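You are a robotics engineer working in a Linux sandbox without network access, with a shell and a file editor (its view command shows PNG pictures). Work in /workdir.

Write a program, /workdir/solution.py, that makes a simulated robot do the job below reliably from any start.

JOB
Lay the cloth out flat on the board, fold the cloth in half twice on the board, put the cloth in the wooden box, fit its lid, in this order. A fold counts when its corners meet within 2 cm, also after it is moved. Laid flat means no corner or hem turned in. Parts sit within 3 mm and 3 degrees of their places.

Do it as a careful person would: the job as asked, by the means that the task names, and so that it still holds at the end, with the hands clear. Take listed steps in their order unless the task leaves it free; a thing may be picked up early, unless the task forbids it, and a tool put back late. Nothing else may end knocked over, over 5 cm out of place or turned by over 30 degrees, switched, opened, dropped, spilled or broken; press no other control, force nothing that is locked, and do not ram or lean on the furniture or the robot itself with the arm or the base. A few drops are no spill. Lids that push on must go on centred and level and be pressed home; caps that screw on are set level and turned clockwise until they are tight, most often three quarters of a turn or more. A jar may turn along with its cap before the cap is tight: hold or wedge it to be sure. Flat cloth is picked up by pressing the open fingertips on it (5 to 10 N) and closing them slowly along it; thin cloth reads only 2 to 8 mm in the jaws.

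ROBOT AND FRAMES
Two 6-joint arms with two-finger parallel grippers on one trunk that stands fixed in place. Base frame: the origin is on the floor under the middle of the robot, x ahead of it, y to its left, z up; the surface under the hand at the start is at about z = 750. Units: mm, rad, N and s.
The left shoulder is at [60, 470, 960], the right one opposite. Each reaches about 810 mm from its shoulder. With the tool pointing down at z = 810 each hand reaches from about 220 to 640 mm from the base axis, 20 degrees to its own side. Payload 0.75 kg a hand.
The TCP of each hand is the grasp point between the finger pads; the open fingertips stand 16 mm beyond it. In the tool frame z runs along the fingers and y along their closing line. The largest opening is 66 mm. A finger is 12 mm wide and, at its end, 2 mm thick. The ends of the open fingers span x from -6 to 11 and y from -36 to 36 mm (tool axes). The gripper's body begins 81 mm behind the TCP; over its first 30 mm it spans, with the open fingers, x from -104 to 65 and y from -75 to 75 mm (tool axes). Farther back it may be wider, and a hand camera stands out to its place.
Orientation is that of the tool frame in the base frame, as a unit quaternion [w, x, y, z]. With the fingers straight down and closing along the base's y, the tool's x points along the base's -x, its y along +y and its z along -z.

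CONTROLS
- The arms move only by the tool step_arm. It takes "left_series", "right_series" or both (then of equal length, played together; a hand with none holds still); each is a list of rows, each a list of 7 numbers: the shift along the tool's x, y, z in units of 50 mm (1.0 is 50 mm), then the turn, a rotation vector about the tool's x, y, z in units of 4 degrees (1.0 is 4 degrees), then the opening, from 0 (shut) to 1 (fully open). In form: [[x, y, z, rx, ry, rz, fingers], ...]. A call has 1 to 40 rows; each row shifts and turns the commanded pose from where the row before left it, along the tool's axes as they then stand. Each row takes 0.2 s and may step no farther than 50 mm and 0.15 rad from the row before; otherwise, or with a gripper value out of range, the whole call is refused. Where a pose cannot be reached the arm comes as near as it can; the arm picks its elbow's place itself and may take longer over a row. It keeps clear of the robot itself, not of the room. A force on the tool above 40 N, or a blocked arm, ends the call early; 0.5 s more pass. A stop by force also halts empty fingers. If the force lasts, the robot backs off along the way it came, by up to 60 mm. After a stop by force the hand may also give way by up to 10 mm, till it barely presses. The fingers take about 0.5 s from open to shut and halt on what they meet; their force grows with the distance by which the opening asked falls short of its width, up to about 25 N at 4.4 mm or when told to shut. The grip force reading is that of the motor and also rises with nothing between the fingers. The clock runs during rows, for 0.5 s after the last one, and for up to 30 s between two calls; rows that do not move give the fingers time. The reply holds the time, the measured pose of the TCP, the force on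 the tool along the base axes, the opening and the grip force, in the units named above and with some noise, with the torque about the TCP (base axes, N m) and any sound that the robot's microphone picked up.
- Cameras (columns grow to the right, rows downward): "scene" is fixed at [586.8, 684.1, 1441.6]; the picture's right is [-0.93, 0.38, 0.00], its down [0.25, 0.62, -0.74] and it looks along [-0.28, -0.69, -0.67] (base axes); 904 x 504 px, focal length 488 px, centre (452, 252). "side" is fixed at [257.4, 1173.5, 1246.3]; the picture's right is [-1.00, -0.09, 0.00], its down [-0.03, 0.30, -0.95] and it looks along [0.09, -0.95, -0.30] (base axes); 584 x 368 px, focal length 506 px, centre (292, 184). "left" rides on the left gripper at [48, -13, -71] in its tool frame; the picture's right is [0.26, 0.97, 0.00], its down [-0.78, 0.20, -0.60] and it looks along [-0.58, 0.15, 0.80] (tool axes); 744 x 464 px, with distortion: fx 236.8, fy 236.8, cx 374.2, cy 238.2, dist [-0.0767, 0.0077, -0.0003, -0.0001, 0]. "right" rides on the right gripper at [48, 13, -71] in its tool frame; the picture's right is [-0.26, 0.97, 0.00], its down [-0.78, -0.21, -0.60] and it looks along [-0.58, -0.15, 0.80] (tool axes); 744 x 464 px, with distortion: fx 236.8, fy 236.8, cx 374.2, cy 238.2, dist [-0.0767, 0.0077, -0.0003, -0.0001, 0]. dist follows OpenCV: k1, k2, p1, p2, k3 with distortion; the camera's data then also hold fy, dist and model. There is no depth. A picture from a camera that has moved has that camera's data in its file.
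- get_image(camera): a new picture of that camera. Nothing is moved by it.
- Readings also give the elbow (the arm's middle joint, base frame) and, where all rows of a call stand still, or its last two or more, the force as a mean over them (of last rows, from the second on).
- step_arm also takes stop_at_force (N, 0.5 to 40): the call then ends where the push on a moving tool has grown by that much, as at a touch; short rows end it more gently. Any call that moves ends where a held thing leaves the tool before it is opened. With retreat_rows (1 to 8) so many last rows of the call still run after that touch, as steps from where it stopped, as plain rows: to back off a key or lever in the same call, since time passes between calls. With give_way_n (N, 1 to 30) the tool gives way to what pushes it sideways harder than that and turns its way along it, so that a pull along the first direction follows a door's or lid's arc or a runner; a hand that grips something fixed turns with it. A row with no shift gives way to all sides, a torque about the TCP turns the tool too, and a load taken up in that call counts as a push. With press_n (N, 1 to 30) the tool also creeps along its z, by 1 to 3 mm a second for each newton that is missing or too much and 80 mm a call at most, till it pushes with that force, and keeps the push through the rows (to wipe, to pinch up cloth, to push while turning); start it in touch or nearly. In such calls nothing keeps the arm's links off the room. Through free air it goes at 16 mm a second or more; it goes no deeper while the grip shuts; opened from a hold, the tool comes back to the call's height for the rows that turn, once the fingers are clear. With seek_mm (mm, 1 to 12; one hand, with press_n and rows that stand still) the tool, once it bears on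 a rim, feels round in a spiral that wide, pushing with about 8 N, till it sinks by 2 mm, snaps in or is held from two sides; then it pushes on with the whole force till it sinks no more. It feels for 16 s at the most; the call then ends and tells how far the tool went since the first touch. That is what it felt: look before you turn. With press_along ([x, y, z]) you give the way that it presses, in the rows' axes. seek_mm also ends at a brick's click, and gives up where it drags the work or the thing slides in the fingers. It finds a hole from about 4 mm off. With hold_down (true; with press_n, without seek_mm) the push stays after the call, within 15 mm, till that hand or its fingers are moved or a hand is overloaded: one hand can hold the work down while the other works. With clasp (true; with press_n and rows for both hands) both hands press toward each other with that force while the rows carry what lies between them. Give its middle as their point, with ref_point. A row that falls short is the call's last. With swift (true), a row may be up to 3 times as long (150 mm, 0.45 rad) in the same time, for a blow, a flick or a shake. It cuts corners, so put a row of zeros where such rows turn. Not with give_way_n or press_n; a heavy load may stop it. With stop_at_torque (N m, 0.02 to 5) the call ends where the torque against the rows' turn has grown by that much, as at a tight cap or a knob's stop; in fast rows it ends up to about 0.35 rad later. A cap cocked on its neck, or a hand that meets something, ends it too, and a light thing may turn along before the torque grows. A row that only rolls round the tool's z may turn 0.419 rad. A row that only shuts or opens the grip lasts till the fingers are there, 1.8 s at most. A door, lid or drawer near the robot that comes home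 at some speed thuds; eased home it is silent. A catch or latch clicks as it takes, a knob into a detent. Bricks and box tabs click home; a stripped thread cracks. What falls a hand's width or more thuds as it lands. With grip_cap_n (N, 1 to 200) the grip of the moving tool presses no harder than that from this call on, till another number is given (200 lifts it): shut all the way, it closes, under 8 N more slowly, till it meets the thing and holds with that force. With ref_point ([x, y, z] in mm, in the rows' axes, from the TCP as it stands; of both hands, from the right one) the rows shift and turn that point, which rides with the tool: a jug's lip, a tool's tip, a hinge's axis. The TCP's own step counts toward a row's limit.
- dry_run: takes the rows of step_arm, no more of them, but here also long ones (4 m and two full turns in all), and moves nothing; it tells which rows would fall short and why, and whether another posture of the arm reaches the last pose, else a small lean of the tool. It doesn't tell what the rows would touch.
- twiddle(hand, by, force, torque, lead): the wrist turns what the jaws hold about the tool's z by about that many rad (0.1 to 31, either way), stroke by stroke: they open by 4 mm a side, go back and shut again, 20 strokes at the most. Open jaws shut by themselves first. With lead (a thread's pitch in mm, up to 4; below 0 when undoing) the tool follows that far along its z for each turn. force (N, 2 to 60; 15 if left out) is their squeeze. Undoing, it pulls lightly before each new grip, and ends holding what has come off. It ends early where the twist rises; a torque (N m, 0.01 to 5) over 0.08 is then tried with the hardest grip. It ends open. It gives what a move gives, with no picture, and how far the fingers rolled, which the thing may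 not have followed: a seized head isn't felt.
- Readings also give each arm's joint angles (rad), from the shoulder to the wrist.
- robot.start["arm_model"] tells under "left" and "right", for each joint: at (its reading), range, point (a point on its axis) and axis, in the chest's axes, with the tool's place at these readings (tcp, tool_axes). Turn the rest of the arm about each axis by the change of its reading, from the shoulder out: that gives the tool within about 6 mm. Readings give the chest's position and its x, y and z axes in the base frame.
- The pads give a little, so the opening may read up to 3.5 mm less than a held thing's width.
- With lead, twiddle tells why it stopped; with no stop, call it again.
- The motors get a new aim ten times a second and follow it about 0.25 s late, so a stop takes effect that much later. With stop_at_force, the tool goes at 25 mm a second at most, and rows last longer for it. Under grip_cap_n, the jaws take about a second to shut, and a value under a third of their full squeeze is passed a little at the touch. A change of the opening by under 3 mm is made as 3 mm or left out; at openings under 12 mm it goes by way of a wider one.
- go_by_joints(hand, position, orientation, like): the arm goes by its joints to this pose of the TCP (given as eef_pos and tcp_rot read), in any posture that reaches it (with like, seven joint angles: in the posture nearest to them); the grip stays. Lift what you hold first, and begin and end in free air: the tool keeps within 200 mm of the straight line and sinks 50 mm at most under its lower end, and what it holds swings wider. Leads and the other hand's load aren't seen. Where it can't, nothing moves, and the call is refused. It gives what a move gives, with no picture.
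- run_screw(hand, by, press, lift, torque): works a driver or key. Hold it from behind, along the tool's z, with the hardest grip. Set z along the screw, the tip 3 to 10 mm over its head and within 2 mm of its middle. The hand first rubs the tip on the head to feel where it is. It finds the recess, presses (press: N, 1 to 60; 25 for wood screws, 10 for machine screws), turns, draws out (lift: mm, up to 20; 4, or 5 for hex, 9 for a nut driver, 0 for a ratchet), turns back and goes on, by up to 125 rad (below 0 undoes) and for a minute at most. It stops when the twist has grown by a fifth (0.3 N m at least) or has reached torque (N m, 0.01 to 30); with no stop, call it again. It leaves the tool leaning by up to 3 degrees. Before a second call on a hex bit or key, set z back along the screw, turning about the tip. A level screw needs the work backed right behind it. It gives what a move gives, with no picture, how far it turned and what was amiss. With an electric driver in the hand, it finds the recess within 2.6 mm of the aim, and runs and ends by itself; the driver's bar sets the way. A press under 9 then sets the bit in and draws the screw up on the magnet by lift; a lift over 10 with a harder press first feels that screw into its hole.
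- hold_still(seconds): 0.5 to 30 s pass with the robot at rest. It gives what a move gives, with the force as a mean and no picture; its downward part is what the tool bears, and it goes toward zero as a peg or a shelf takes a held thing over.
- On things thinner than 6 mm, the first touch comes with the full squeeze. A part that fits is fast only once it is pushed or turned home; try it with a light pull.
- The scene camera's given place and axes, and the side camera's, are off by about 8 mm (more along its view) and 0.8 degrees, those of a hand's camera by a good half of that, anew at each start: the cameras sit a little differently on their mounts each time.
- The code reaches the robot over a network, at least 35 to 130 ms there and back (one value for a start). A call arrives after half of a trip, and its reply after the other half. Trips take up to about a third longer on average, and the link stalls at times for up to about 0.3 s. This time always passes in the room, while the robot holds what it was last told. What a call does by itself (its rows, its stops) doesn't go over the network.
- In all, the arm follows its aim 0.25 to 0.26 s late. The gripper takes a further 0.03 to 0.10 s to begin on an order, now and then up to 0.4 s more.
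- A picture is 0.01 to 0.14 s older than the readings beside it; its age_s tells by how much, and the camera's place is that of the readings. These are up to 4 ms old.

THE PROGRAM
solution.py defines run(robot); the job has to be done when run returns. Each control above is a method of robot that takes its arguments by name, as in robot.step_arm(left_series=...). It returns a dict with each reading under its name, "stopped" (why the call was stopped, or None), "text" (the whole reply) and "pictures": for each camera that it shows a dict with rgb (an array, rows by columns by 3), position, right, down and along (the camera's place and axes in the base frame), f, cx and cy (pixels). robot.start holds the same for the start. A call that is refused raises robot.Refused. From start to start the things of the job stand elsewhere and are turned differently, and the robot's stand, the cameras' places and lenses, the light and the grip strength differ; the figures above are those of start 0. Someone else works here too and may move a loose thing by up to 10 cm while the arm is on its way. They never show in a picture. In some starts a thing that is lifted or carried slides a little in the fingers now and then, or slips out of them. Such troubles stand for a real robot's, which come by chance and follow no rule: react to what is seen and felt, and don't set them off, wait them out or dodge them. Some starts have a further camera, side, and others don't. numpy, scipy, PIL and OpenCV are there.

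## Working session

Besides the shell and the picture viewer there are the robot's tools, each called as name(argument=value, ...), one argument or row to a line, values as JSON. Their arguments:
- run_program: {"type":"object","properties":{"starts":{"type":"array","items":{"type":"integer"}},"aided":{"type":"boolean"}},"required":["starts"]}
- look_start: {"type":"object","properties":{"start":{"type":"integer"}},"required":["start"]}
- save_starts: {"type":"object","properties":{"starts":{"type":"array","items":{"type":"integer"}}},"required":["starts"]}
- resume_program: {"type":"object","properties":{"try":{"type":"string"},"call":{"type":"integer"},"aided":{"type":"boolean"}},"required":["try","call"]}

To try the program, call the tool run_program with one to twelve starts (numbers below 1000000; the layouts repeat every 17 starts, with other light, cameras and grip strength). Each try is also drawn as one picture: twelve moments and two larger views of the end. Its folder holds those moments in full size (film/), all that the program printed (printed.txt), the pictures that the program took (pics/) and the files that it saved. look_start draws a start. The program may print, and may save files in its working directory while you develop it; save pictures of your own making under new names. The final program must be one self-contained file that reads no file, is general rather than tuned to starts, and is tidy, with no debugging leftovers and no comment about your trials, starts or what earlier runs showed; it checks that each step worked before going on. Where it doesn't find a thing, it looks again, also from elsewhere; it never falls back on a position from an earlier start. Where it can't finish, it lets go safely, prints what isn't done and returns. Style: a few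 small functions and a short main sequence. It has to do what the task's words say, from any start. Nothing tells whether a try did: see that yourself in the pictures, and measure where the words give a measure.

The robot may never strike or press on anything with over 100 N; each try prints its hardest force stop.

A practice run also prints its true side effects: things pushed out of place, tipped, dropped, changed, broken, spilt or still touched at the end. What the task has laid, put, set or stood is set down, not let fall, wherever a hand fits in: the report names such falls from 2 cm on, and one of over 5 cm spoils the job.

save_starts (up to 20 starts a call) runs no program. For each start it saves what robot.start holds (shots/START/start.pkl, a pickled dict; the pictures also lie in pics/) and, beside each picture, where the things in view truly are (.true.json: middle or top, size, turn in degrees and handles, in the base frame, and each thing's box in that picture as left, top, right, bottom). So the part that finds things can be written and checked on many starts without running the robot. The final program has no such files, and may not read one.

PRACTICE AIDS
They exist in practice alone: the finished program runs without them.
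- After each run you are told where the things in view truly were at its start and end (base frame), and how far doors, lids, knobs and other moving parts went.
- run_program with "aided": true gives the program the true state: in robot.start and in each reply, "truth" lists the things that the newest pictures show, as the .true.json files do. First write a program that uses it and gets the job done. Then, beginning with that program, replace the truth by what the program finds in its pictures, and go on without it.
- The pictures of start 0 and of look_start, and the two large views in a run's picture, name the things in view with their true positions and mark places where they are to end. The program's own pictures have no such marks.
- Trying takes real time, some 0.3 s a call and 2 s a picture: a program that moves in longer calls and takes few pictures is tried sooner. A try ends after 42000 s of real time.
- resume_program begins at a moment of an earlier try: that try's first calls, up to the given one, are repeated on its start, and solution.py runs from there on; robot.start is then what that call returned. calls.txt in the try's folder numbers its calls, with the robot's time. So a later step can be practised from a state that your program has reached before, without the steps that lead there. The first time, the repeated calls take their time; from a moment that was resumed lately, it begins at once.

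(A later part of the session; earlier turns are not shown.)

```bash
cd /workdir && cat src/f_cloth.py
```

```text
# ---------------------------------------------------------------- spreading the cloth

def work_place(rig, ahead=32, aside=28):
    """A place at most so far from the middle of the board, drawn toward where both hands reach best."""
    toward = (np.array([420.0, 0, 0]) - rig.board.centre) @ turn(UP * rig.board.yaw)
    return place_on(rig.board, np.clip(toward[0], -ahead, ahead), np.clip(toward[1], -aside, aside))


def open_place(rig):
    """A place for the open cloth where the hands have room on both sides of it."""
    return np.array([400.0, max(rig.board.centre[1] + 65, 0), rig.board.centre[2]])


def apart(holds):
    """Whether two hands at these poses keep off each other."""
    (first, first_rot, _), (second, second_rot, _) = holds.values()
    way = heading(bearing(second - first))
    body = np.vstack([Arm.BODY, [(side * 45, 0, -HAND) for side in (1, -1)]])
    return (body @ first_rot.T @ way).max() - (body @ second_rot.T @ way).min() + 20 < length(second - first)


def within_reach(hold):
    if not hold:
        raise Trouble("a hand does not reach the place that it needs")
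    return hold


def on_ground(board, hold):
    """A hold, tilted where only one of its fingers comes down on the board."""
    span = hold.opening * 66
    first, second = off_centre(board, hold.tip + np.outer((-.5, .5), hold.rot[:, 1] * span)) > BOARD / 2
    return Step(hold.tip, hold.rot @ turn(X * (int(second) - int(first)) * BOARD_HEIGHT / span), hold.opening)


def pinch(rig, holds, force=7, slides=None):
    """Press the open fingertips down and close them slowly on the cloth. Gives where they were pressed."""
    holds = {arm: within_reach(hold) for arm, hold in holds.items()}
    rig.park([arm for arm in rig.arms if arm not in holds and not arm.holding])
    rig.move({arm: [arm.step_to(hold.tip + UP * 110, *hold[1:])] for arm, hold in holds.items()}, tries=1)
    pressed = {}
    for tilt in (0, 1.5 * DEG, -1.5 * DEG):
        rig.move({arm: [Step(hold.tip + UP * up, on_ground(rig.board, hold).rot @ turn(X * tilt)) for up in (50, 20, 7)]
                  for arm, hold in holds.items()}, 130)
        rig.press(holds, force, [1.0] * 8)
        rig.feel_board(holds)
        pressed.update({arm: Step(arm.goal.tip, hold.rot) for arm, hold in holds.items()})
        widest = max(hold.opening for hold in holds.values())
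        stopped = rig.press(holds, force, [*np.arange(widest - .06, .17, -.06), 0.0, 0.0], slides, grip_cap_n=22)
        for squeeze in (23, 24):
            if stopped or min(arm.squeeze for arm in holds) < 12:
                stopped = rig.press(holds, min(force, 8), [0.0] * 3, grip_cap_n=squeeze)
        holds = {arm: Step(*hold[:2], min(hold.opening + .12, 1)) for arm, hold in holds.items() if not arm.holding}
        if not holds:
            return pressed
        rig.move({arm: [arm.step_to(arm.goal.tip + UP * 30, hold.rot), Step(opening=hold.opening)]
                  for arm, hold in holds.items()})
    raise Trouble("the fingers did not catch the cloth")


def unpinch(rig, holds, slides=None):
    """Open the fingers while they press down, which draws the pinched ridge flat."""
    rig.press(holds, 3, [0.0] * 6 + [*np.linspace(.2, .6, 7)], slides)


def let_go(rig):
    """Lower what hangs in the hands to the board, and open them."""
    loaded = {arm: arm.goal for arm in rig.arms if arm.holding}
    if any(step.tip[2] > rig.board.centre[2] + 65 for step in loaded.values()):
        middle = np.mean([step.tip for step in loaded.values()], 0)
        ends = {arm: Step(work_place(rig) + np.clip(step.tip - middle, -140, 140) * (X + Y), step.rot)
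                for arm, step in loaded.items()}
        with suppress(Trouble):
            rig.park([arm for arm in rig.arms if arm not in loaded])
            rig.carry({arm: rig.rise(arm) for arm in loaded}, shifted(ends, UP * 150), shifted(ends, UP * 20))
    rig.grip(rig.arms, 1.0)


def slide_cloth(rig, cloth, goal, angle=0.0):
    """Press on the cloth with both hands, and slide it to goal, square to the board or turned on by an angle."""
    def ends(share, up):
        lead, yaw = min(share * 2.5, 1), mix(start.yaw, rig.board.yaw + angle, share)
        return {arm: Step(start.centre + shift * lead + turn(UP * yaw) @ [0, arm.side * (108 + 10 * lead), up],
                          pointing(yaw + facing, lean * DEG))
                for arm, facing, lean in zip(rig.arms, (-QUARTER, 0), (5, 20))}

    start = Square(*cloth.frame()[:2])
    shift = goal - start.centre
    shift += shift * min((6 if angle else 16) / length(shift), 1)
    SAY('DO turn' if angle else 'DO slide', shift.round(), round((start.yaw - rig.board.yaw) / DEG))
    rig.move({arm: [arm.step_to(*step[:2], 1.0)] for arm, step in ends(0, 110).items()})
    rig.carry(ends(0, 16), speed=130)
    rig.press(ends(0, 0), 6, [1.0] * 10)
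    rig.carry(*(ends(share, 2) for share in (.2, .4, .6, .8, 1)), speed=60, press_n=6)


def press_on(rig, places, opening=1.0):
    """Press the fingertips of each hand on the cloth at its place."""
    holds = {arm: within_reach(arm.level_step(place, -arm.side * QUARTER, opening, 30, 30))
             for arm, place in places.items()}
    rig.move({arm: [rig.rise(arm), *(arm.step_to(hold.tip + UP * up, *hold[1:]) for up in (80, 25, 10))]
              for arm, hold in holds.items()})
    rig.press(holds, 5, [opening] * 8)


def drag(rig, shifts):
    """Slide the hands that press on the cloth."""
    goals = {arm: arm.goal.tip + shift for arm, shift in shifts.items()}
    for _ in range(4):
        rests = {arm: (goal - arm.goal.tip) * (X + Y) for arm, goal in goals.items()}
        if any(rests[arm] @ shift > 2.5 * length(shift) for arm, shift in shifts.items()):
            rows = int(max(map(length, rests.values())) / 10) + 3
            rig.press({arm: Step(*arm.goal[:2], arm.opening) for arm in shifts}, 5, [1.0] * rows,
                      {arm: rest / rows for arm, rest in rests.items()})


def lay_down(rig, ends, way, drop):
    """Trail the hanging cloth onto the board along way, till the hands are at ends."""
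    path = [shifted(ends, (UP * up - way * back) * drop) for back, up in (
        (1.2, 1.1), (1.18, 1.0), (.97, .88), (.54, .54), (.28, .18), (.17, .04), (0, 0))]
    rig.carry(path[0])
    rig.carry(*path[1:], speed=160)


def tip_hold(arm, tip):
    """A pose with the fingers astride a tip, or as nearly so as the arm reaches; or None."""
    place = tip.place + heading(tip.inward) * P['depth']
    outward = bearing(place - arm.shoulder)
    facing = outward + wrap(tip.inward - outward, np.pi)
    return arm.level_step(place, facing, 1.0, 20) or arm.level_step(place, facing, .8, 90)


def corner_hold(arm, corner, way):
    """A pose with both fingers on a corner, closing along the hem that runs most nearly this way; or None."""
    other, hem = sorted((heading(corner.inward + sign * QUARTER / 2) for sign in (1, -1)), key=way.dot)
    tip = corner.place + hem * 32 + other * 17
    outward = bearing(tip - arm.shoulder) / 2
    return arm.level_step(tip, outward + wrap(bearing(other) - outward, np.pi), .68, 20)


def turned_hold(arm, hold, tip, angle):
    """A level pose at tip, turned from hold by this angle as far as the wrist allows."""
    yaw = bearing(hold.rot[:, 1]) - QUARTER
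    outward = bearing(tip - arm.shoulder)
    yaw = outward + np.clip(wrap(yaw - outward) + wrap(angle), -2.2, 2.2)
    return arm.level_step(tip, yaw, None, 30) or Step(tip, pointing(yaw))


def fetch(rig, place):
    """Bring the cloth from a place on the right back to the board. Gives where it then lies."""
    holds = {rig.right: rig.right.level_step(place, bearing(place - rig.right.shoulder), .7, 40)}
    pinch(rig, holds, 8)
    rig.carry(shifted(holds, UP * 350))
    let_go(rig)
    return work_place(rig)


def shake_out(rig, cloth):
    """Hang the cloth from the left hand and lay it down lengthwise. Gives where it then lies."""
    hold = next(filter(None, (tip_hold(rig.left, tip) for tip in cloth.tips())), None)
    if not hold:
        return fetch(rig, cloth.cells[length(cloth.cells - work_place(rig)).argsort()[len(cloth.cells) // 10]])
    end = Step(np.array([370.0, -90.0, rig.board.centre[2] + 10]), pointing(-60 * DEG))
    pinch(rig, {rig.left: hold})
    rig.carry({rig.left: Step(hold.tip + UP * 330, hold.rot)})
    lay_down(rig, {rig.left: end}, -Y, 410)
    SAY('DO shake')
    rig.grip([rig.left], 1.0)
    return end.tip + Y * 190


def best_pair(rig, cloth, used):
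    """The tips that are likeliest to be the ends of one hem, one for each hand and not both just used."""
    def rating(pair):
        span = length(pair[0].place - pair[1].place)
        again = all(length((used - tip.place)[:, :2]).min() < 65 for tip in pair)
        handy = np.interp(span, (140, 250, 330, 350), (0, 1, 1, .3))
        handy *= abs(pair[0].place - pair[1].place)[1] / span + 3
        return pair[0].merit * pair[1].merit * handy / (1 + 9 * again)

    for pair in sorted(filter(rating, combinations(cloth.tips(), 2)), key=rating, reverse=True)[:8]:
        for left, right in sorted(permutations(pair), key=lambda order: order[1].place[1]):
            holds = {rig.left: tip_hold(rig.left, left), rig.right: tip_hold(rig.right, right)}
            if left.place[1] > right.place[1] - 80 and all(holds.values()) and apart(holds):
                return {rig.left: left, rig.right: right}
    return None


def draw_taut(rig, holds, span):
    """Draw the hands apart, high over the table, till the cloth holds them back. Gives its length between them."""
    for span in np.arange(min(span - 12, 260), 440, 18):
        rig.carry({arm: Step(open_place(rig) + Y * arm.side * span / 2 + UP * 330, hold.rot)
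                   for arm, hold in holds.items()})
        reached = length(rig.left.pose()[0] - rig.right.pose()[0])
        if reached < span - 12:
            break
    return reached - 13


def stretch_out(rig, cloth, pair):
    """Hang the cloth by two tips, draw it taut and lay it down. Gives where it then lies."""
    def ends(span):
        middle = open_place(rig) + way * 137 + Y * max(span / 2 - 190, 0) + UP * 8
        return {arm: turned_hold(arm, hold, middle + Y * arm.side * span / 2,
                                 bearing(-way - Y * arm.side) - pair[arm].inward) for arm, hold in holds.items()}

    holds = {arm: tip_hold(arm, tip) for arm, tip in pair.items()}
    left, right = (hold.tip for hold in holds.values())
    way = X * np.sign(np.cross(left - right, cloth.cells.mean(0) - right)[2])
    pinch(rig, holds)
    rig.carry(shifted(holds, UP * 200))
    span = draw_taut(rig, ends(CLOTH - 25), length(left - right))
    lay_down(rig, ends(span), way, np.interp(span, (300, 400), (285, 215)))
    SAY('DO stretch', int(span), [arm.width for arm in holds], int(way[0]))
    rig.grip(holds, 1.0)
    return open_place(rig)


def hem_holds(rig, corners):
    """Holds on two of these corners that end one hem, and the length that it lacks; or None."""
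    def rating(pair):
        return -sum(corner.merit + .02 * abs(np.cos(corner.inward)) for corner in pair)

    for left, right in sorted(permutations(corners, 2), key=rating):
        hem = left.place - right.place
        way, angles = hem / length(hem), wrap(np.array([right.inward, left.inward + np.pi]) - bearing(hem))
        if 265 < length(hem) < 335 and way[1] > .5 and angles.prod() < 0 and abs(abs(angles) - .8).max() < .45:
            holds = {rig.left: corner_hold(rig.left, left, -way), rig.right: corner_hold(rig.right, right, way)}
            if all(holds.values()) and apart(holds):
                return holds, CLOTH - length(hem)
    return None


def take_hem(rig, holds, lack, middle):
    """Pinch and lift both ends of a hem. Gives the poses that will hold it stretched across middle."""
    left, right = (hold.tip for hold in holds.values())
    along, across = bearing(left - right), rig.board.yaw + QUARTER
    pinch(rig, holds, slides={arm: -2 * arm.side * heading(along) for arm in holds})
    span = length(rig.left.goal.tip - rig.right.goal.tip) + lack - 6
    SAY('DO hem', [(a.width, rig.robot.nearest(a.goal.tip)[:2]) for a in holds], round(lack), round(span))
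    rig.carry(shifted(holds, UP * 200 + (work_place(rig) - mix(left, right, .5)) / 2))
    return {arm: turned_hold(arm, hold, middle + heading(across) * arm.side * span / 2, across - along)
            for arm, hold in holds.items()}


def release_hem(rig, ends):
    """Set the hands down inward, so that the corners trail outward, and draw the hem flat."""
    outward = {arm: arm.side * heading(rig.board.yaw + QUARTER) for arm in ends}
    rig.move({arm: [Step(end.tip - outward[arm] * inward + UP * up, end.rot) for inward, up in ((-2, 12), (17, 7))]
              for arm, end in ends.items()}, 40)
    unpinch(rig, ends, {arm: outward[arm] * 6.8 for arm in ends})


def lay_flat(rig, cloth, holds, lack):
    """Hang the cloth by both ends of a hem and trail it onto the board. Gives where it then lies."""
    left, right = (hold.tip for hold in holds.values())
    way = heading(rig.board.yaw) * np.sign(np.cross(left - right, cloth.cells.mean(0) - right)[2])
    ends = take_hem(rig, holds, lack, work_place(rig) - X * 6 + way * 138)
    lay_down(rig, shifted(ends, UP * 20), way, 275)
    release_hem(rig, ends)
    return work_place(rig)


class Hem:
    """A side hem, pinched up by the other hand so that the hand on its side can get it between its fingers."""

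    def __init__(self, rig, cloth, arm, middle, inset):
        self.rig, self.arm, self.holder, self.inset = rig, arm, rig.arms[arm is rig.left], inset
        self.way, self.out = cloth.axes() * [[1], [arm.side]]
        self.place = middle + self.out * cloth.at(cloth.mask, middle + np.arange(220)[:, None] * self.out).sum()
        self.hold = self.holder.level_step(self.place - self.out * inset, bearing(self.out), .66, 10, 6)
        pinch(rig, {self.holder: self.hold})

    def held(self, along, up):
        return self.holder.step_to(self.place - self.out * (self.inset + 3) + self.way * along + UP * up,
                                   pointing(bearing(self.out), 40 * DEG))

    def jaws(self, along, inside, up, roll, opening, slant=0):
        """The pose with the lower fingertip there. The hand is rolled and slanted ahead by so many degrees."""
        rot = sideways(self.arm, bearing(self.way) + slant * DEG * self.arm.side, 54, roll)
        lower = self.place - self.out * inside + self.way * along + UP * up
        return self.arm.step_to(*over_finger(lower, rot, opening))

    def enter(self, end, inside, slant):
        """Lift the hem, reach under it and gather its far (end 1) or near (end -1) part between the fingers."""
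        rig, arm, holder, jaws = self.rig, self.arm, self.holder, self.jaws
        rig.move({holder: [self.held(0, 58)]})
        rig.move({arm: [jaws(10 * end, -40, up, 40 * end, .8) for up in (100, 25)]})
        rig.move({arm: [jaws(10 * end, -25, 9, 40 * end, .8), Step(), jaws(10 * end, inside - 10, 7, 40 * end, .8)]}, 80)
        rig.move({holder: [self.held(0, 46), self.held(0, 34)],
                  arm: [jaws(30 * end, inside - 4, 12, 25 * end, .55, slant * end / 2),
                        jaws(50 * end, inside, 16, 10 * end, .2, slant * end)]}, 60)


def sideways(arm, yaw, lean, roll=0):
    """A hand pointing across yaw from its own side, one finger above the other, and rolled forward; in degrees."""
    return pointing(yaw - arm.side * QUARTER, lean * DEG) @ turn(-UP * arm.side * (90 + roll) * DEG)


def over_finger(lower, rot, opening):
    """The step that brings the lower fingertip to this place."""
    return Step(lower + rot[:, 1] * np.sign(rot[2, 1]) * opening * 33, rot, opening)


def comb_hem(rig, cloth, arm, ends):
    """Draw these ends of a side hem through the nearly shut fingers, which opens corners that are turned in."""
    hem = Hem(rig, cloth, arm, cloth.frame()[0], 19)
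    SAY('DO comb', arm.name[0], ends, hem.holder.width)
    for end in ends:
        hem.enter(end, 44, 9)
        rig.move({arm: [Step(opening=P['gap']), Step(), Step()]}, grip_cap_n=200)
        SAY('bit', arm.width, arm.squeeze)
        if arm.squeeze < 8:
            rig.move({hem.holder: [hem.held(-end * back, 25) for back in (5, 20, 35)],
                      arm: [hem.jaws(end * along, inside, 14, 0, P['gap'], end * slant)
                            for along, inside, slant in P['path']]}, 60)
        rig.move({arm: [Step(opening=.5), arm.step_to(arm.goal.tip + hem.out * 86 + UP * 70, arm.goal.rot)]})
    rig.move({hem.holder: [Step(hem.hold.tip + UP * 10, hem.hold.rot)]}, 100)
    unpinch(rig, {hem.holder: hem.hold})


def stretch_hem(rig, cloth, side):
    """Press on both ends of the far, left, near or right hem (side 0 to 3), and draw its pleats out."""
    corners = cloth.outer_corners()
    first, second = corners[[(0, 3), (0, 1), (1, 2), (2, 3)][side], :]
    way, lack = heading(bearing(first - second)), CLOTH + 6 - length(first - second)
    inward = np.cross(UP, way) * np.sign(np.cross(UP, way) @ (corners.mean(0) - first))
    SAY('DO pull', side, round(lack))
    press_on(rig, {arm: corner + inward * 24 - way * arm.side * 42 for arm, corner in zip(rig.arms, (first, second))}, .1)
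    drag(rig, {arm: way * arm.side * lack / 2 for arm in rig.arms})


def turned_in(cloth):
    """For each outer corner of the open cloth, whether it is blunt or one of its hems is short."""
    short = cloth.sides() < CLOTH - 15
    return (length(cloth.cells - cloth.outer_corners()[:, None]).min(1) > 9) | short | np.roll(short, -1)


def lies_flat(cloth):
    """Whether the cloth is a full square with four sharp corners."""
    SAY('flat?', round(cloth.share, 2), *([cloth.sides().round(), length(cloth.cells - cloth.outer_corners()[:, None]).min(1).round()] if cloth.share > .7 else []))
    return cloth.share > .95 and not turned_in(cloth).any()


def attempt(rig, action, cloth, *arguments):
    """Try an action on the cloth. Gives the cloth as it then lies."""
    with recovering(rig):
        action(rig, cloth, *arguments)
    cloth = find_cloth(rig, cloth.cells.mean(0))
    rig.robot.t and lies_flat(cloth)
    return cloth


def bring(rig, cloth, goal, slack):
    """Slide the cloth till it lies square to the board, within slack of goal. Gives it as it then lies."""
    for _ in range(3):
        middle, yaw, _ = cloth.frame()
        if length(goal - middle) > slack or abs(yaw - rig.board.yaw) > slack / 2 * DEG:
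            cloth = attempt(rig, slide_cloth, cloth, goal)
    return cloth


def tidy(rig, cloth):
    """Comb out the corners that are turned in, and stretch the hems. Gives the cloth as it then lies."""
    for arm, corners, side in ((rig.right, [3, 2], 3), (rig.left, [0, 1], 1)):
        if turned_in(cloth)[corners].any():
            goal = open_place(rig)
            goal[1] = goal[1] if arm is rig.right else np.clip(cloth.frame()[0][1], work_place(rig)[1], -10)
            cloth = bring(rig, cloth, goal, 22)
            cloth = attempt(rig, comb_hem, cloth, arm, np.array([1, -1])[turned_in(cloth)[corners]])
            cloth = attempt(rig, stretch_hem, cloth, side)
    for side in range(4):
        if cloth.sides()[side] < CLOTH - 10:
            cloth = attempt(rig, stretch_hem, cloth, side)
    return cloth


def spread(rig):
    """Shake, stretch and comb the cloth till it lies flat on the board."""
    place, used, shares = place_on(rig.board, 0, 300), np.zeros((1, 3)), []
    for _ in range(P['rounds']):
        with recovering(rig):
            cloth = find_cloth(rig, place)
            place, shares = cloth.cells.mean(0), [*shares, cloth.share]
            for again in range(4):
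                if rig.robot.t > P['until']: raise SystemError
                if cloth.share > NEARLY_OPEN and not lies_flat(cloth):
                    if again:
                        cloth = attempt(rig, slide_cloth, bring(rig, cloth, work_place(rig), 50), work_place(rig), QUARTER)
                    cloth = tidy(rig, cloth)
            if lies_flat(cloth):
                cloth = bring(rig, cloth, work_place(rig, 25, 25), 14)
                if lies_flat(cloth) and off_centre(rig.board, cloth.outer_corners()).max() < BOARD / 2 - 4:
                    return cloth
                continue
            stuck = len(shares) > 4 and max(shares[-3:]) < min(max(shares[:-3]) + .05, NEARLY_OPEN)
            hem, pair = hem_holds(rig, cloth.square_corners()), best_pair(rig, cloth, used)
            if stuck or np.ptp(cloth.cells, axis=0).max() < 240 or not (hem or pair):
                place, shares = shake_out(rig, cloth), []
            else:
                place = lay_flat(rig, cloth, *hem) if hem else stretch_out(rig, cloth, pair)
        used = np.array([arm.goal.tip for arm in rig.arms])
    raise Trouble("the cloth does not come to lie flat")


@contextmanager
def recovering(rig):
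    """Report trouble, let go safely and carry on."""
    try:
        yield
    except (Trouble, rig.robot.Refused) as trouble:
        SAY('TROUBLE', [arm.width for arm in rig.arms])
        print(trouble)
        with suppress(Trouble, rig.robot.Refused):
            let_go(rig)
```

```bash
cd /workdir && cat src/a_head.py src/b_arm.py src/d_rig.py src/e_sight.py
```

```text
"""Spread a cloth on the board, fold it twice, put it in the wooden box and fit the lid.

Lengths are in mm and angles in rad, in the base frame. A hand's pose is the point between
its fingertips and the tool's rotation matrix.
"""
from collections import namedtuple
from contextlib import contextmanager, suppress
from itertools import combinations, permutations, product, zip_longest

import cv2
import numpy as np
from scipy import ndimage
from scipy.optimize import least_squares
from scipy.spatial.transform import Rotation
from scipy.special import expit

BOARD, BOARD_HEIGHT = 420.0, 6.0
CLOTH, NEARLY_OPEN = 315.0, .78
BOX, BOX_HEIGHT, BOX_DEPTH = 216.0, 45.0, 39.0
LID_HEIGHT, LID_PLATE, KNOB = 14.0, 7.0, 28.0
UPPER_ARM, FOREARM, HAND, FINGER = np.array([59.55, 0.0, 300.0]), 300.0, 215.7, 16.0
X, Y, UP = np.eye(3)
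DEG, QUARTER = np.pi / 180, np.pi / 2

Square = namedtuple("Square", "centre yaw")
Corner = namedtuple("Corner", "place inward merit", defaults=(1.0,))
Step = namedtuple("Step", "tip rot opening", defaults=(None, None, None))


class Trouble(Exception):
    """A step could not be done as planned."""


# ---------------------------------------------------------------- geometry

def turn(vector):
    return cv2.Rodrigues(np.asarray(vector, float))[0]


def turn_between(first, second):
    return Rotation.from_matrix(first.T @ second).as_rotvec()


def length(vectors):
    return np.linalg.norm(vectors, axis=-1)


def mix(first, second, share):
    return first + (second - first) * share


def heading(angle):
    return np.array([np.cos(angle), np.sin(angle), 0.0])


def bearing(vector):
    return np.arctan2(vector[1], vector[0])


def wrap(angle, period=2 * np.pi):
    return (angle + period / 2) % period - period / 2


def place_on(square, ahead, left, up=0.0):
    """A point given from the middle of a square, along its sides."""
    return square.centre + turn(UP * square.yaw) @ np.array([ahead, left, up], float)


def within(square, points):
    """Points as seen from the middle of a square: ahead, left and up."""
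    return (points - square.centre) @ turn(UP * square.yaw)


def off_centre(square, points):
    """How far points lie from the middle of a square, along whichever of its sides that is farther."""
    return abs(within(square, points))[..., :2].max(-1)


def shifted(steps, shift):
    return {arm: Step(step.tip + shift, step.rot) for arm, step in steps.items()}


def pointing(yaw, lean=0.0):
    """Fingers down with the camera facing yaw, and the fingertips leant that way."""
    return turn(UP * yaw) @ turn(-Y * lean) @ np.diag([-1.0, 1.0, -1.0])


# ---------------------------------------------------------------- arms

class Arm:
    """Kinematics of one arm, with the errors of its joints, its foot and its camera."""

    SPREAD = np.r_[np.array([1, .5, .5, 3, 3, 4]) * DEG, 6, 4, 3, 6, 6, 6, [.5 * DEG] * 3, .01, 2, 2]
    BODY = np.array([(x, y * side, z) for side in (1, -1) for x, y, z in (
        (0, 40, 0), (0, 68, -80), (-30, 76, -97), (30, 76, -97), (-104, 25, -100), (68, 25, -90))])

    def __init__(self, name, reading):
        self.name, self.side = name, 1 if name == "left" else -1
        self.shoulder = np.array([60.0, 470.0 * self.side, 960.0])
        self.error = np.zeros(len(self.SPREAD))
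        self.read(reading)
        self.aim, self.opening = None, 1.0
        self.goal = Step(*self.pose())
        picture = reading["pictures"][name]
        self.mount = (self.goal.rot.T @ (picture["position"] - self.goal.tip),
                      self.goal.rot.T @ camera_axes(picture))

    def read(self, reading):
        self.joints = np.delete(reading[self.name + "_joint angles"], 2)
        self.joints[[0, 3, 5]] *= -self.side
        self.planned = self.joints
        self.width = reading[self.name + "_width"]
        self.squeeze = reading[self.name + "_grasp_force"]

    @property
    def holding(self):
        return self.opening == 0 and self.width > .7

    def forward(self, q):
        upper = turn(UP * q[0]) @ turn(Y * q[1])
        fore = upper @ turn(Y * (q[2] - QUARTER))
        rot = fore @ turn(X * q[3]) @ turn(Y * q[4]) @ turn(X * q[5]) @ turn(Y * QUARTER)
        return self.shoulder + upper @ UPPER_ARM + fore[:, 0] * FOREARM + rot[:, 2] * HAND, rot

    def pose(self, joints=None):
        """The true pose at these joint readings."""
        tip, rot = self.forward((self.joints if joints is None else joints) + self.error[:6])
        return tip + self.error[6:9], rot

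    def solve(self, tip, rot):
        """The joint readings at a true pose; NaN where it is too far."""
        wrist = tip - self.error[6:9] - rot[:, 2] * HAND - self.shoulder
        out, far, upper = length(wrist[:2]), length(wrist), length(UPPER_ARM)
        if far > upper + FOREARM:
            return np.full(6, np.nan)
        lean = np.arctan2(out, wrist[2])
        lean -= np.arccos((upper ** 2 + far ** 2 - FOREARM ** 2) / (2 * upper * far))
        dip = np.arctan2(upper * np.cos(lean) - wrist[2], out - upper * np.sin(lean))
        lean -= np.arctan2(UPPER_ARM[0], UPPER_ARM[2])
        m = (turn(UP * bearing(wrist)) @ turn(Y * dip)).T @ rot @ turn(-Y * QUARTER)
        return np.array([bearing(wrist), lean, dip - lean + QUARTER, np.arctan2(m[1, 0], -m[2, 0]),
                         np.arccos(m[0, 0]), np.arctan2(m[0, 1], m[0, 2])]) - self.error[:6]

    def reaches(self, tip, rot):
        """Whether the joints allow a pose and the hand keeps off the robot's base plate."""
        q = self.solve(tip, rot)
        body = tip + self.BODY @ rot.T
        over_plate = (body[:, 0] < 178) & (abs(body[:, 1]) < 660) & (body[:, 2] < 852)
        return bool(-.65 < q[1] < 1.19 and .55 < q[2] < 2.9 and abs(q[3]) < 2.9 and .25 < q[4] < 2.12
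                    and abs(q[5]) < 2.95 and not over_plate.any())

    def step_to(self, tip, rot, opening=None, back=0.0):
        """A step to this pose, or back from it along the fingers, which lean as far as the arm's reach asks."""
        axis = heading(bearing(tip - self.shoulder) - QUARTER)
        for angle in sorted(np.arange(-30, 76, 3) * DEG, key=abs):
            leant = turn(axis * angle) @ rot
            if self.reaches(tip - leant[:, 2] * back, leant):
                return Step(tip - leant[:, 2] * back, leant, opening)
        raise Trouble(f"the {self.name} hand does not reach {np.round(tip)}")

    def level_step(self, tip, yaw, opening, slack=0, least=0):
        """A step to tip with both fingertips level, facing within slack degrees of yaw; or None."""
        leans = range(least or -36, 46, 3)
        for lean, off in sorted(product(leans, range(-slack, slack + 1, 10)),
                                key=lambda choice: abs(choice[0] - 5) + abs(choice[1])):
            rot = pointing(yaw + off * DEG, lean * DEG)
            if all(self.reaches(tip + UP * up, rot) for up in (-8, 60)):
                return Step(tip, rot, opening)
        return None

    @staticmethod
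    def lag(joints, motion):
        """How far friction and weight keep the joints behind their aim in a motion."""
        forward = np.array([.15, -.1 - .5 * joints[1], .13, .2, .13, .2])
        backward = -np.array([.15, 1.34 + 1.3 * joints[1], .9, .2, .35, .2])
        return mix(backward, forward, np.clip(.5 + motion / (.3 * DEG), 0, 1)) * DEG

    def rows(self, aims):
        """The rows of step_arm that lead through these joint angles."""
        poses = [self.forward(aim) for aim in aims]
        return np.array([[*(b - a - (b_rot - a_rot)[:, 2] * FINGER) @ a_rot / 50,
                          *turn_between(a_rot, b_rot) / (4 * DEG), self.opening]
                         for (a, a_rot), (b, b_rot) in zip(poses, poses[1:])])

    def rows_needed(self, step, speed):
        if step.tip is None:
            return 1
        rows = self.rows(np.linspace(self.planned, self.solve(step.tip, step.rot), 7))
        return int(6 * max(length(rows[:, :3]).max() * 250 / speed, length(rows[:, 3:6]).max() / 1.9) + 1.6)

    def rows_to(self, step, count):
        """Make a step the new goal. Gives its rows, which take up the lag as early as they can."""
        opening, aims = self.opening, [self.aim] * (count + 1)
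        self.opening = opening if step.opening is None else step.opening
        if step.tip is not None:
            start, self.planned, self.goal = self.planned, self.solve(step.tip, step.rot), step
            lags = self.aim - start, self.lag(self.planned, self.planned - start)
            for ramp in range(1, count + 1):
                aims = np.linspace(start, self.planned, count + 1)
                aims += mix(*lags, np.minimum(np.arange(count + 1) / ramp, 1)[:, None])
                if (length(self.rows(aims)[:, :6].reshape(-1, 2, 3)) < (1, 2.14)).all():
                    break
        self.aim, rows = aims[-1], self.rows(aims)
        rows[:, 6] = np.linspace(opening, self.opening, count + 1)[1:]
        return rows.tolist()

    def view(self, picture, joints=None):
        """A picture of this hand's camera, placed where the camera truly is."""
        tip, rot = self.pose(joints)
        place, axes = self.mount
        place = place + self.error[9:12]
        edges = [np.cross(Y, 12 * X - place)]
        edges += [np.cross([24, 0, 60], [8, 29 * side, 0] - place) * side for side in (1, -1)]
        return View(picture, tip + rot @ place, rot @ turn(self.error[12:15]) @ axes, self.error[15:],
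                    rot @ np.transpose(edges))


# ---------------------------------------------------------------- moving

class Rig:
    """The robot: moves both arms together and takes pictures."""

    def __init__(self, robot):
        self.robot = robot
        self.arms = self.left, self.right = [Arm(name, robot.start) for name in ("left", "right")]
        self.scene_error, self.board = np.zeros(6), None

    def picture(self, camera):
        return developed(self.robot.get_image(camera=camera)["pictures"][camera])

    def scene(self, picture=None):
        picture = picture or self.picture("scene")
        return View(picture, picture["position"] + self.scene_error[:3],
                    turn(self.scene_error[3:]) @ camera_axes(picture))

    def look(self, arm):
        return arm.view(self.picture(arm.name))

    def read(self, reading):
        for arm in (self.left, self.right):
            arm.read(reading)
        return reading["stopped"] or ("a hand fell short" if "out of reach" in reading["text"] else None)

    def anchor(self, arm):
        """Rows count from the commanded pose: make that the pose at which the hand stands."""
        arm.aim = arm.joints + arm.lag(arm.joints, 0)
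        tip, rot = arm.forward(arm.aim)
        like = np.insert(arm.aim * np.where([1, 0, 0, 1, 0, 1], -arm.side, 1), 2, 0)
        try:
            self.read(self.robot.go_by_joints(
                hand=arm.name, position=(tip - rot[:, 2] * FINGER).tolist(), like=like.tolist(),
                orientation=np.roll(Rotation.from_matrix(rot).as_quat(), 1).tolist()))
        except self.robot.Refused as refusal:
            print("going on from the pose as read:", refusal)

    def move(self, paths, speed=220.0, tries=3, **options):
        """Take each hand along its steps, all in time with each other."""
        loaded = [arm for arm in paths if arm.holding and all(not step.opening for step in paths[arm])]
        for arm, steps in paths.items():
            if any(step.tip is not None and np.isnan(arm.solve(*step[:2])).any() for step in steps):
                raise Trouble(f"the way is out of the {arm.name} hand's reach")
            if arm.aim is None:
                self.anchor(arm)
        rows = {arm: [] for arm in paths}
        for steps in zip_longest(*paths.values(), fillvalue=Step()):
            count = max(arm.rows_needed(step, speed) for arm, step in zip(paths, steps))
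            for arm, step in zip(paths, steps):
                rows[arm] += arm.rows_to(step, count)
        for first in range(0, len(rows[arm]), 40):
            series = {arm.name + "_series": rows[arm][first:first + 40] for arm in paths}
            stopped = self.read(self.robot.step_arm(**series, **options))
            if stopped:
                break
        if stopped or "press_n" in options:
            for arm in paths:
                arm.aim, arm.goal = None, Step(*arm.pose())
        if not all(arm.holding for arm in loaded):
            raise Trouble("a hand lost its hold")
        if stopped:
            # The stop for a lost load also comes when only a loose layer of cloth leaves the fingers.
            if tries == 1 or not ("left the tool" in stopped or "fell short" in stopped):
                raise Trouble(stopped)
            passed = np.argmin([length(step.tip - arm.goal.tip) for step in paths[arm] if step.tip is not None] or 0)
            self.move({arm: steps[passed:] for arm, steps in paths.items()}, speed, tries - 1)

    def carry(self, *targets, speed=200.0, **options):
        """Take the hands through these targets as if a bar joined them."""
        arms = list(targets[0])
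        paths = {arm: [] for arm in arms}
        for start, end in zip([{arm: arm.goal for arm in arms}, *targets], targets):
            tips = np.array([[target[arm].tip for arm in arms] for target in (start, end)])
            middles = tips.mean(1)
            spokes = tips - middles[:, None]
            swing = wrap(bearing(spokes[1, 0]) - bearing(spokes[0, 0]))
            turns = {arm: turn_between(start[arm].rot, end[arm].rot) for arm in arms}
            count = max(*length(tips[1] - tips[0]) / 60, *length(list(turns.values())) / .35)
            for share in np.linspace(0, 1, int(count) + 2)[1:]:
                for arm, first, last in zip(arms, *spokes):
                    spoke = turn(UP * swing * share) @ mix(first, turn(-UP * swing) @ last, share)
                    rot = start[arm].rot @ turn(turns[arm] * share)
                    paths[arm].append(arm.step_to(mix(*middles, share) + spoke, rot))
        self.move(paths, speed, **options)

    def press(self, holds, force, openings, slides=None, **options):
        """Press down while the fingers go through these openings. Till they are shut, each row slides the hand."""
        series = {arm.name + "_series": [
            [*(slides[arm] @ hold.rot / 50 if slides and opening else (0, 0, 0)), 0, 0, 0,
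             min(opening, hold.opening or 1)] for opening in openings] for arm, hold in holds.items()}
        along = -np.mean([arm.pose()[1][2] for arm in holds], 0)
        stopped = self.read(self.robot.step_arm(**series, press_n=force, press_along=along.tolist(), **options))
        for arm, rows in zip(holds, series.values()):
            arm.aim, arm.goal, arm.opening = None, Step(*arm.pose()), rows[-1][6]
        return stopped

    def feel_board(self, arms):
        """Correct the height of hands whose fingertips are pressed on the board."""
        for arm in arms:
            if off_centre(self.board, arm.goal.tip) < BOARD / 2 - 20:
                arm.error[8] += np.clip(self.board.centre[2] + 1.5 - arm.goal.tip[2], -5, 5) / 2

    def rise(self, arm):
        """A step straight up, clear of what stands on the table."""
        return arm.step_to(arm.goal.tip + UP * max(self.board.centre[2] + 120 - arm.goal.tip[2], 0), arm.goal.rot)

    def park(self, arms):
        """Take these hands out of the way, each to its own side."""
        if arms:
            self.move({arm: [self.rise(arm), arm.step_to(arm.shoulder + [300, 60 * arm.side, 70], pointing(0))]
                       for arm in arms})

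    def grip(self, arms, opening):
        self.move({arm: [Step(opening=opening)] for arm in arms})


def calibrate(rig):
    """Find the board, and fit the errors of the arms and cameras to its edges seen from many sides."""
    scene = rig.picture("scene")
    score, rough = find_square(rig.scene(scene), np.array([400.0, -150.0, 746.0]), 850, BOARD)
    if score < .7:
        raise Trouble("the board is not in view")
    rough = Square(rough.centre, wrap(rough.yaw + 20 * DEG, QUARTER) - 20 * DEG)
    rig.arms = [arm for arm in rig.arms if length(rough.centre - arm.shoulder) < 900]
    shots = []
    for ahead, out, up, yaw, lean in ((-60, 230, 260, 30, -10), (-90, 190, 150, -10, -5), (0, 330, 230, 85, 5),
                                      (90, 270, 190, 130, 5), (40, 200, 290, 80, -5)):
        rig.move({arm: [arm.step_to(place_on(rough, ahead, out * arm.side, up),
                                    pointing(rough.yaw - yaw * DEG * arm.side, lean * DEG), 1.0), Step(), Step()]
                  for arm in rig.arms})
        shots += [(arm, rig.picture(arm.name), arm.joints) for arm in rig.arms]

    def finger_ends(arm):
        picture, joints = next(shot[1:] for shot in shots if shot[0] is arm)
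        tip, rot = arm.pose(joints)
        return arm.view(picture, joints).pixels(tip + np.array([[8, -33.4, 0], [8, 33.4, 0]]) @ rot.T)

    def finger_misses():
        return 2 * np.ravel([finger_ends(arm) - seen for arm, seen in ends.items() if seen is not None])

    def model(x):
        rig.board = Square(rough.centre + x[:3] * 25, rough.yaw + x[3] * 3 * DEG)
        rig.scene_error = x[4:10] * np.repeat([10, .8 * DEG], 3)
        for arm, error in zip(rig.arms, x[10:].reshape(len(rig.arms), -1)):
            arm.error = error * Arm.SPREAD
        views = [rig.scene(scene)] + [arm.view(picture, joints) for arm, picture, joints in shots]
        return [(view, *slab_outline(rig.board, BOARD, BOARD_HEIGHT, view.place)) for view in views]

    ends = {arm: fingertip_pixels([arm.view(*shot[1:]) for shot in shots if shot[0] is arm], finger_ends(arm))
            for arm in rig.arms}
    x, agreeing = fit_outlines(model, 10 + len(Arm.SPREAD) * len(rig.arms), (45, 25, 10, 4), finger_misses)
    model(x)
    if agreeing < 25 * len(shots):
        raise Trouble("the cameras do not agree on the board")


# ---------------------------------------------------------------- seeing the cloth

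class Cloth:
    """The cloth as seen from above: a level grid with its footprint."""

    PITCH = 2.0

    def __init__(self, views, around, board, half=300):
        self.points = ground(np.r_[around[:2], board.centre[2] + 2], 0, half, self.PITCH)
        shown = np.array([view.shows(self.points) for view in views])
        colours = np.array([view.colours(view.pixels(self.points)) for view in views])
        pale = np.array([self.pale(view, seen, board) for view, seen in zip(views, colours)])
        allowed = (self.points[..., 0] > 150) | (abs(self.points[..., 1]) > 680)
        allowed &= (abs((self.points - board.centre) @ turn(UP * board.yaw)) < (280, 590, 9)).all(-1)
        parts = ndimage.label(ndimage.binary_opening(
            (pale | ~shown).all(0) & pale.any(0) & allowed, np.ones((3, 3))))[0]
        largest = parts == np.bincount(parts.ravel(), minlength=2)[1:].argmax() + 1
        self.mask = ndimage.binary_fill_holes(ndimage.binary_closing(largest, np.ones((3, 3))))
        self.whole = ndimage.binary_erosion(shown.any(0), iterations=3)[self.mask].all()
        self.cells = self.points[self.mask]
        self.share = len(self.cells) * (self.PITCH / CLOTH) ** 2
        self.roomy = (self.points - board.centre) @ heading(board.yaw + QUARTER) > 10 - BOARD / 2
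        self.raised = pale.any(0) & ~pale.all(0) & shown.all(0)

    @staticmethod
    def pale(view, colours, board):
        """Which colours are neither blue like the table nor as dark or as yellow as the board."""
        brown = view.colours(view.pixels(ground(*board, BOARD / 2 - 6, 6)))
        brown = brown[(warmth(brown) > .33) & (brown[..., 0] > np.maximum(1.17 * brown[..., 1], 70))]
        _, board_green, board_blue = np.median(brown, 0) if len(brown) > 200 else (130, 100, 75)
        green, blue = colours[..., 1], colours[..., 2]
        warm = warmth(colours) > -.12
        bright = blue > np.maximum(1.25 * board_blue, .58 * ndimage.maximum_filter(blue * warm, 7))
        return ndimage.binary_closing(warm & bright & (green / blue < .96 * board_green / board_blue))

    def at(self, layer, points):
        cells = (np.asarray(points) - self.points[0, 0])[..., :2] / self.PITCH
        return ndimage.map_coordinates(layer.astype(float), np.moveaxis(cells, -1, 0), order=1)

    def corner(self, first, second):
        """Where the edges meet that face these two ways."""
        if self.share < .01:
            raise Trouble("the cloth is not where it was")
        inner = self.cells[(self.cells @ (first + second)).argmax()] - 32 * (first + second)
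        steps, band = np.arange(.5, 60)[:, None, None], np.arange(-20, 21, 4)[:, None]
        return inner + sum(way * np.median(self.at(self.mask, inner + steps * way + band * other).sum(0))
                           for way, other in permutations((first, second)))

    def frame(self):
        """The rectangle around the cloth: its middle, its yaw, and its depth and width."""
        middle, sizes, angle = cv2.minAreaRect(self.cells[:, :2].astype(np.float32))
        quarters = -round(angle / 90)
        return np.r_[middle, self.cells[0, 2]], angle * DEG + quarters * QUARTER, np.roll(sizes, quarters)

    def axes(self):
        """The ways ahead and to the left along the sides of the cloth."""
        return turn(UP * self.frame()[1]).T[:2]

    def outer_corners(self):
        """The corners of the cloth as a rectangle: far left, near left, near right and far right."""
        way, across = self.axes()
        return np.array([self.corner(way * out, across * side) for out, side in ((1, 1), (-1, 1), (-1, -1), (1, -1))])

    def sides(self):
        """The lengths of its far, left, near and right sides."""
        corners = self.outer_corners()
        return length(corners - np.roll(corners, 1, 0))

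    def tips(self):
        """The tips of the outline, likeliest first. The cloth's own corners are sharp, low and far out."""
        def around(layer, radius):
            disc = length(ground(np.zeros(3), 0, radius, self.PITCH)) < radius
            return cv2.filter2D(layer.astype(float), -1, disc / disc.sum())

        blunt = np.where(self.mask, around(self.mask, 30), 1)
        odds = 6.7 - 26 * blunt - 6 * around(self.raised, 36) + length(self.points - self.cells.mean(0)) / 65
        peaks = (odds == ndimage.maximum_filter(odds, 25)) & (blunt < .45) & self.roomy
        return sorted((Corner(place, bearing(self.cells[length(self.cells - place) < 45].mean(0) - place), chance)
                       for place, chance in zip(self.points[peaks], expit(odds[peaks]))), key=lambda tip: -tip.merit)

    def square_corners(self):
        """The places where the outline is most like a right angle, the best first."""
        line = np.arange(-21, 70, self.PITCH)
        wedge, found = np.float32(np.minimum.outer(line, line) > 0), []
        for yaw in np.arange(0, 360, 4) * DEG:
            points = ground(self.cells.mean(0), yaw, 300, self.PITCH)
            misfit = cv2.matchTemplate(np.float32(self.at(self.mask, points)), wedge, cv2.TM_SQDIFF) / wedge.size
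            found += [Corner(points[i + 10:i + 12, j + 10:j + 12].mean((0, 1)), yaw + QUARTER / 2, 1 - misfit[i, j])
                      for i, j in np.argwhere((misfit == ndimage.minimum_filter(misfit, 31)) & (misfit < .07))]
        found.sort(key=lambda corner: -corner.merit)
        return [corner for k, corner in enumerate(found)
                if all(length(corner.place - better.place) > 50 for better in found[:k])]


def lookout(arm, centre, scale=1.0):
    """A pose from which this hand's camera sees the surroundings of centre, clear of the fingers."""
    for back, off in product(range(190, 600, 50), (90, 75, 60, 45)):
        yaw, lean = -arm.side * off * DEG, np.arctan2(back + 160, 440) - 22 * DEG
        tip = centre + (UP * 370 - heading(yaw) * back) * scale
        rot = pointing(yaw, lean) @ turn(UP * arm.side * 10 * DEG)
        if arm.reaches(tip, rot):
            return Step(tip, rot, 1.0)
    raise Trouble(f"the {arm.name} hand cannot look at {np.round(centre)}")


def survey(rig, centre):
    """Lift the hands and take a picture of centre with each of them."""
    if any(arm.holding for arm in rig.arms):
        let_go(rig)
    rig.move({arm: [rig.rise(arm), lookout(arm, centre), Step()] for arm in rig.arms})
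    return [rig.look(arm) for arm in rig.arms]


def find_cloth(rig, expected):
    """Look for the cloth where it is expected, then all along the table."""
    for centre in (expected, *(place_on(rig.board, 0, left) for left in (0, 360, -250))):
        for _ in range(2):
            cloth = Cloth(survey(rig, centre), centre, rig.board)
            if cloth.share < .07:
                break
            if cloth.whole:
                return cloth
            centre = cloth.cells.mean(0)
        else:
            return cloth
    raise Trouble("the cloth is not in view")
```

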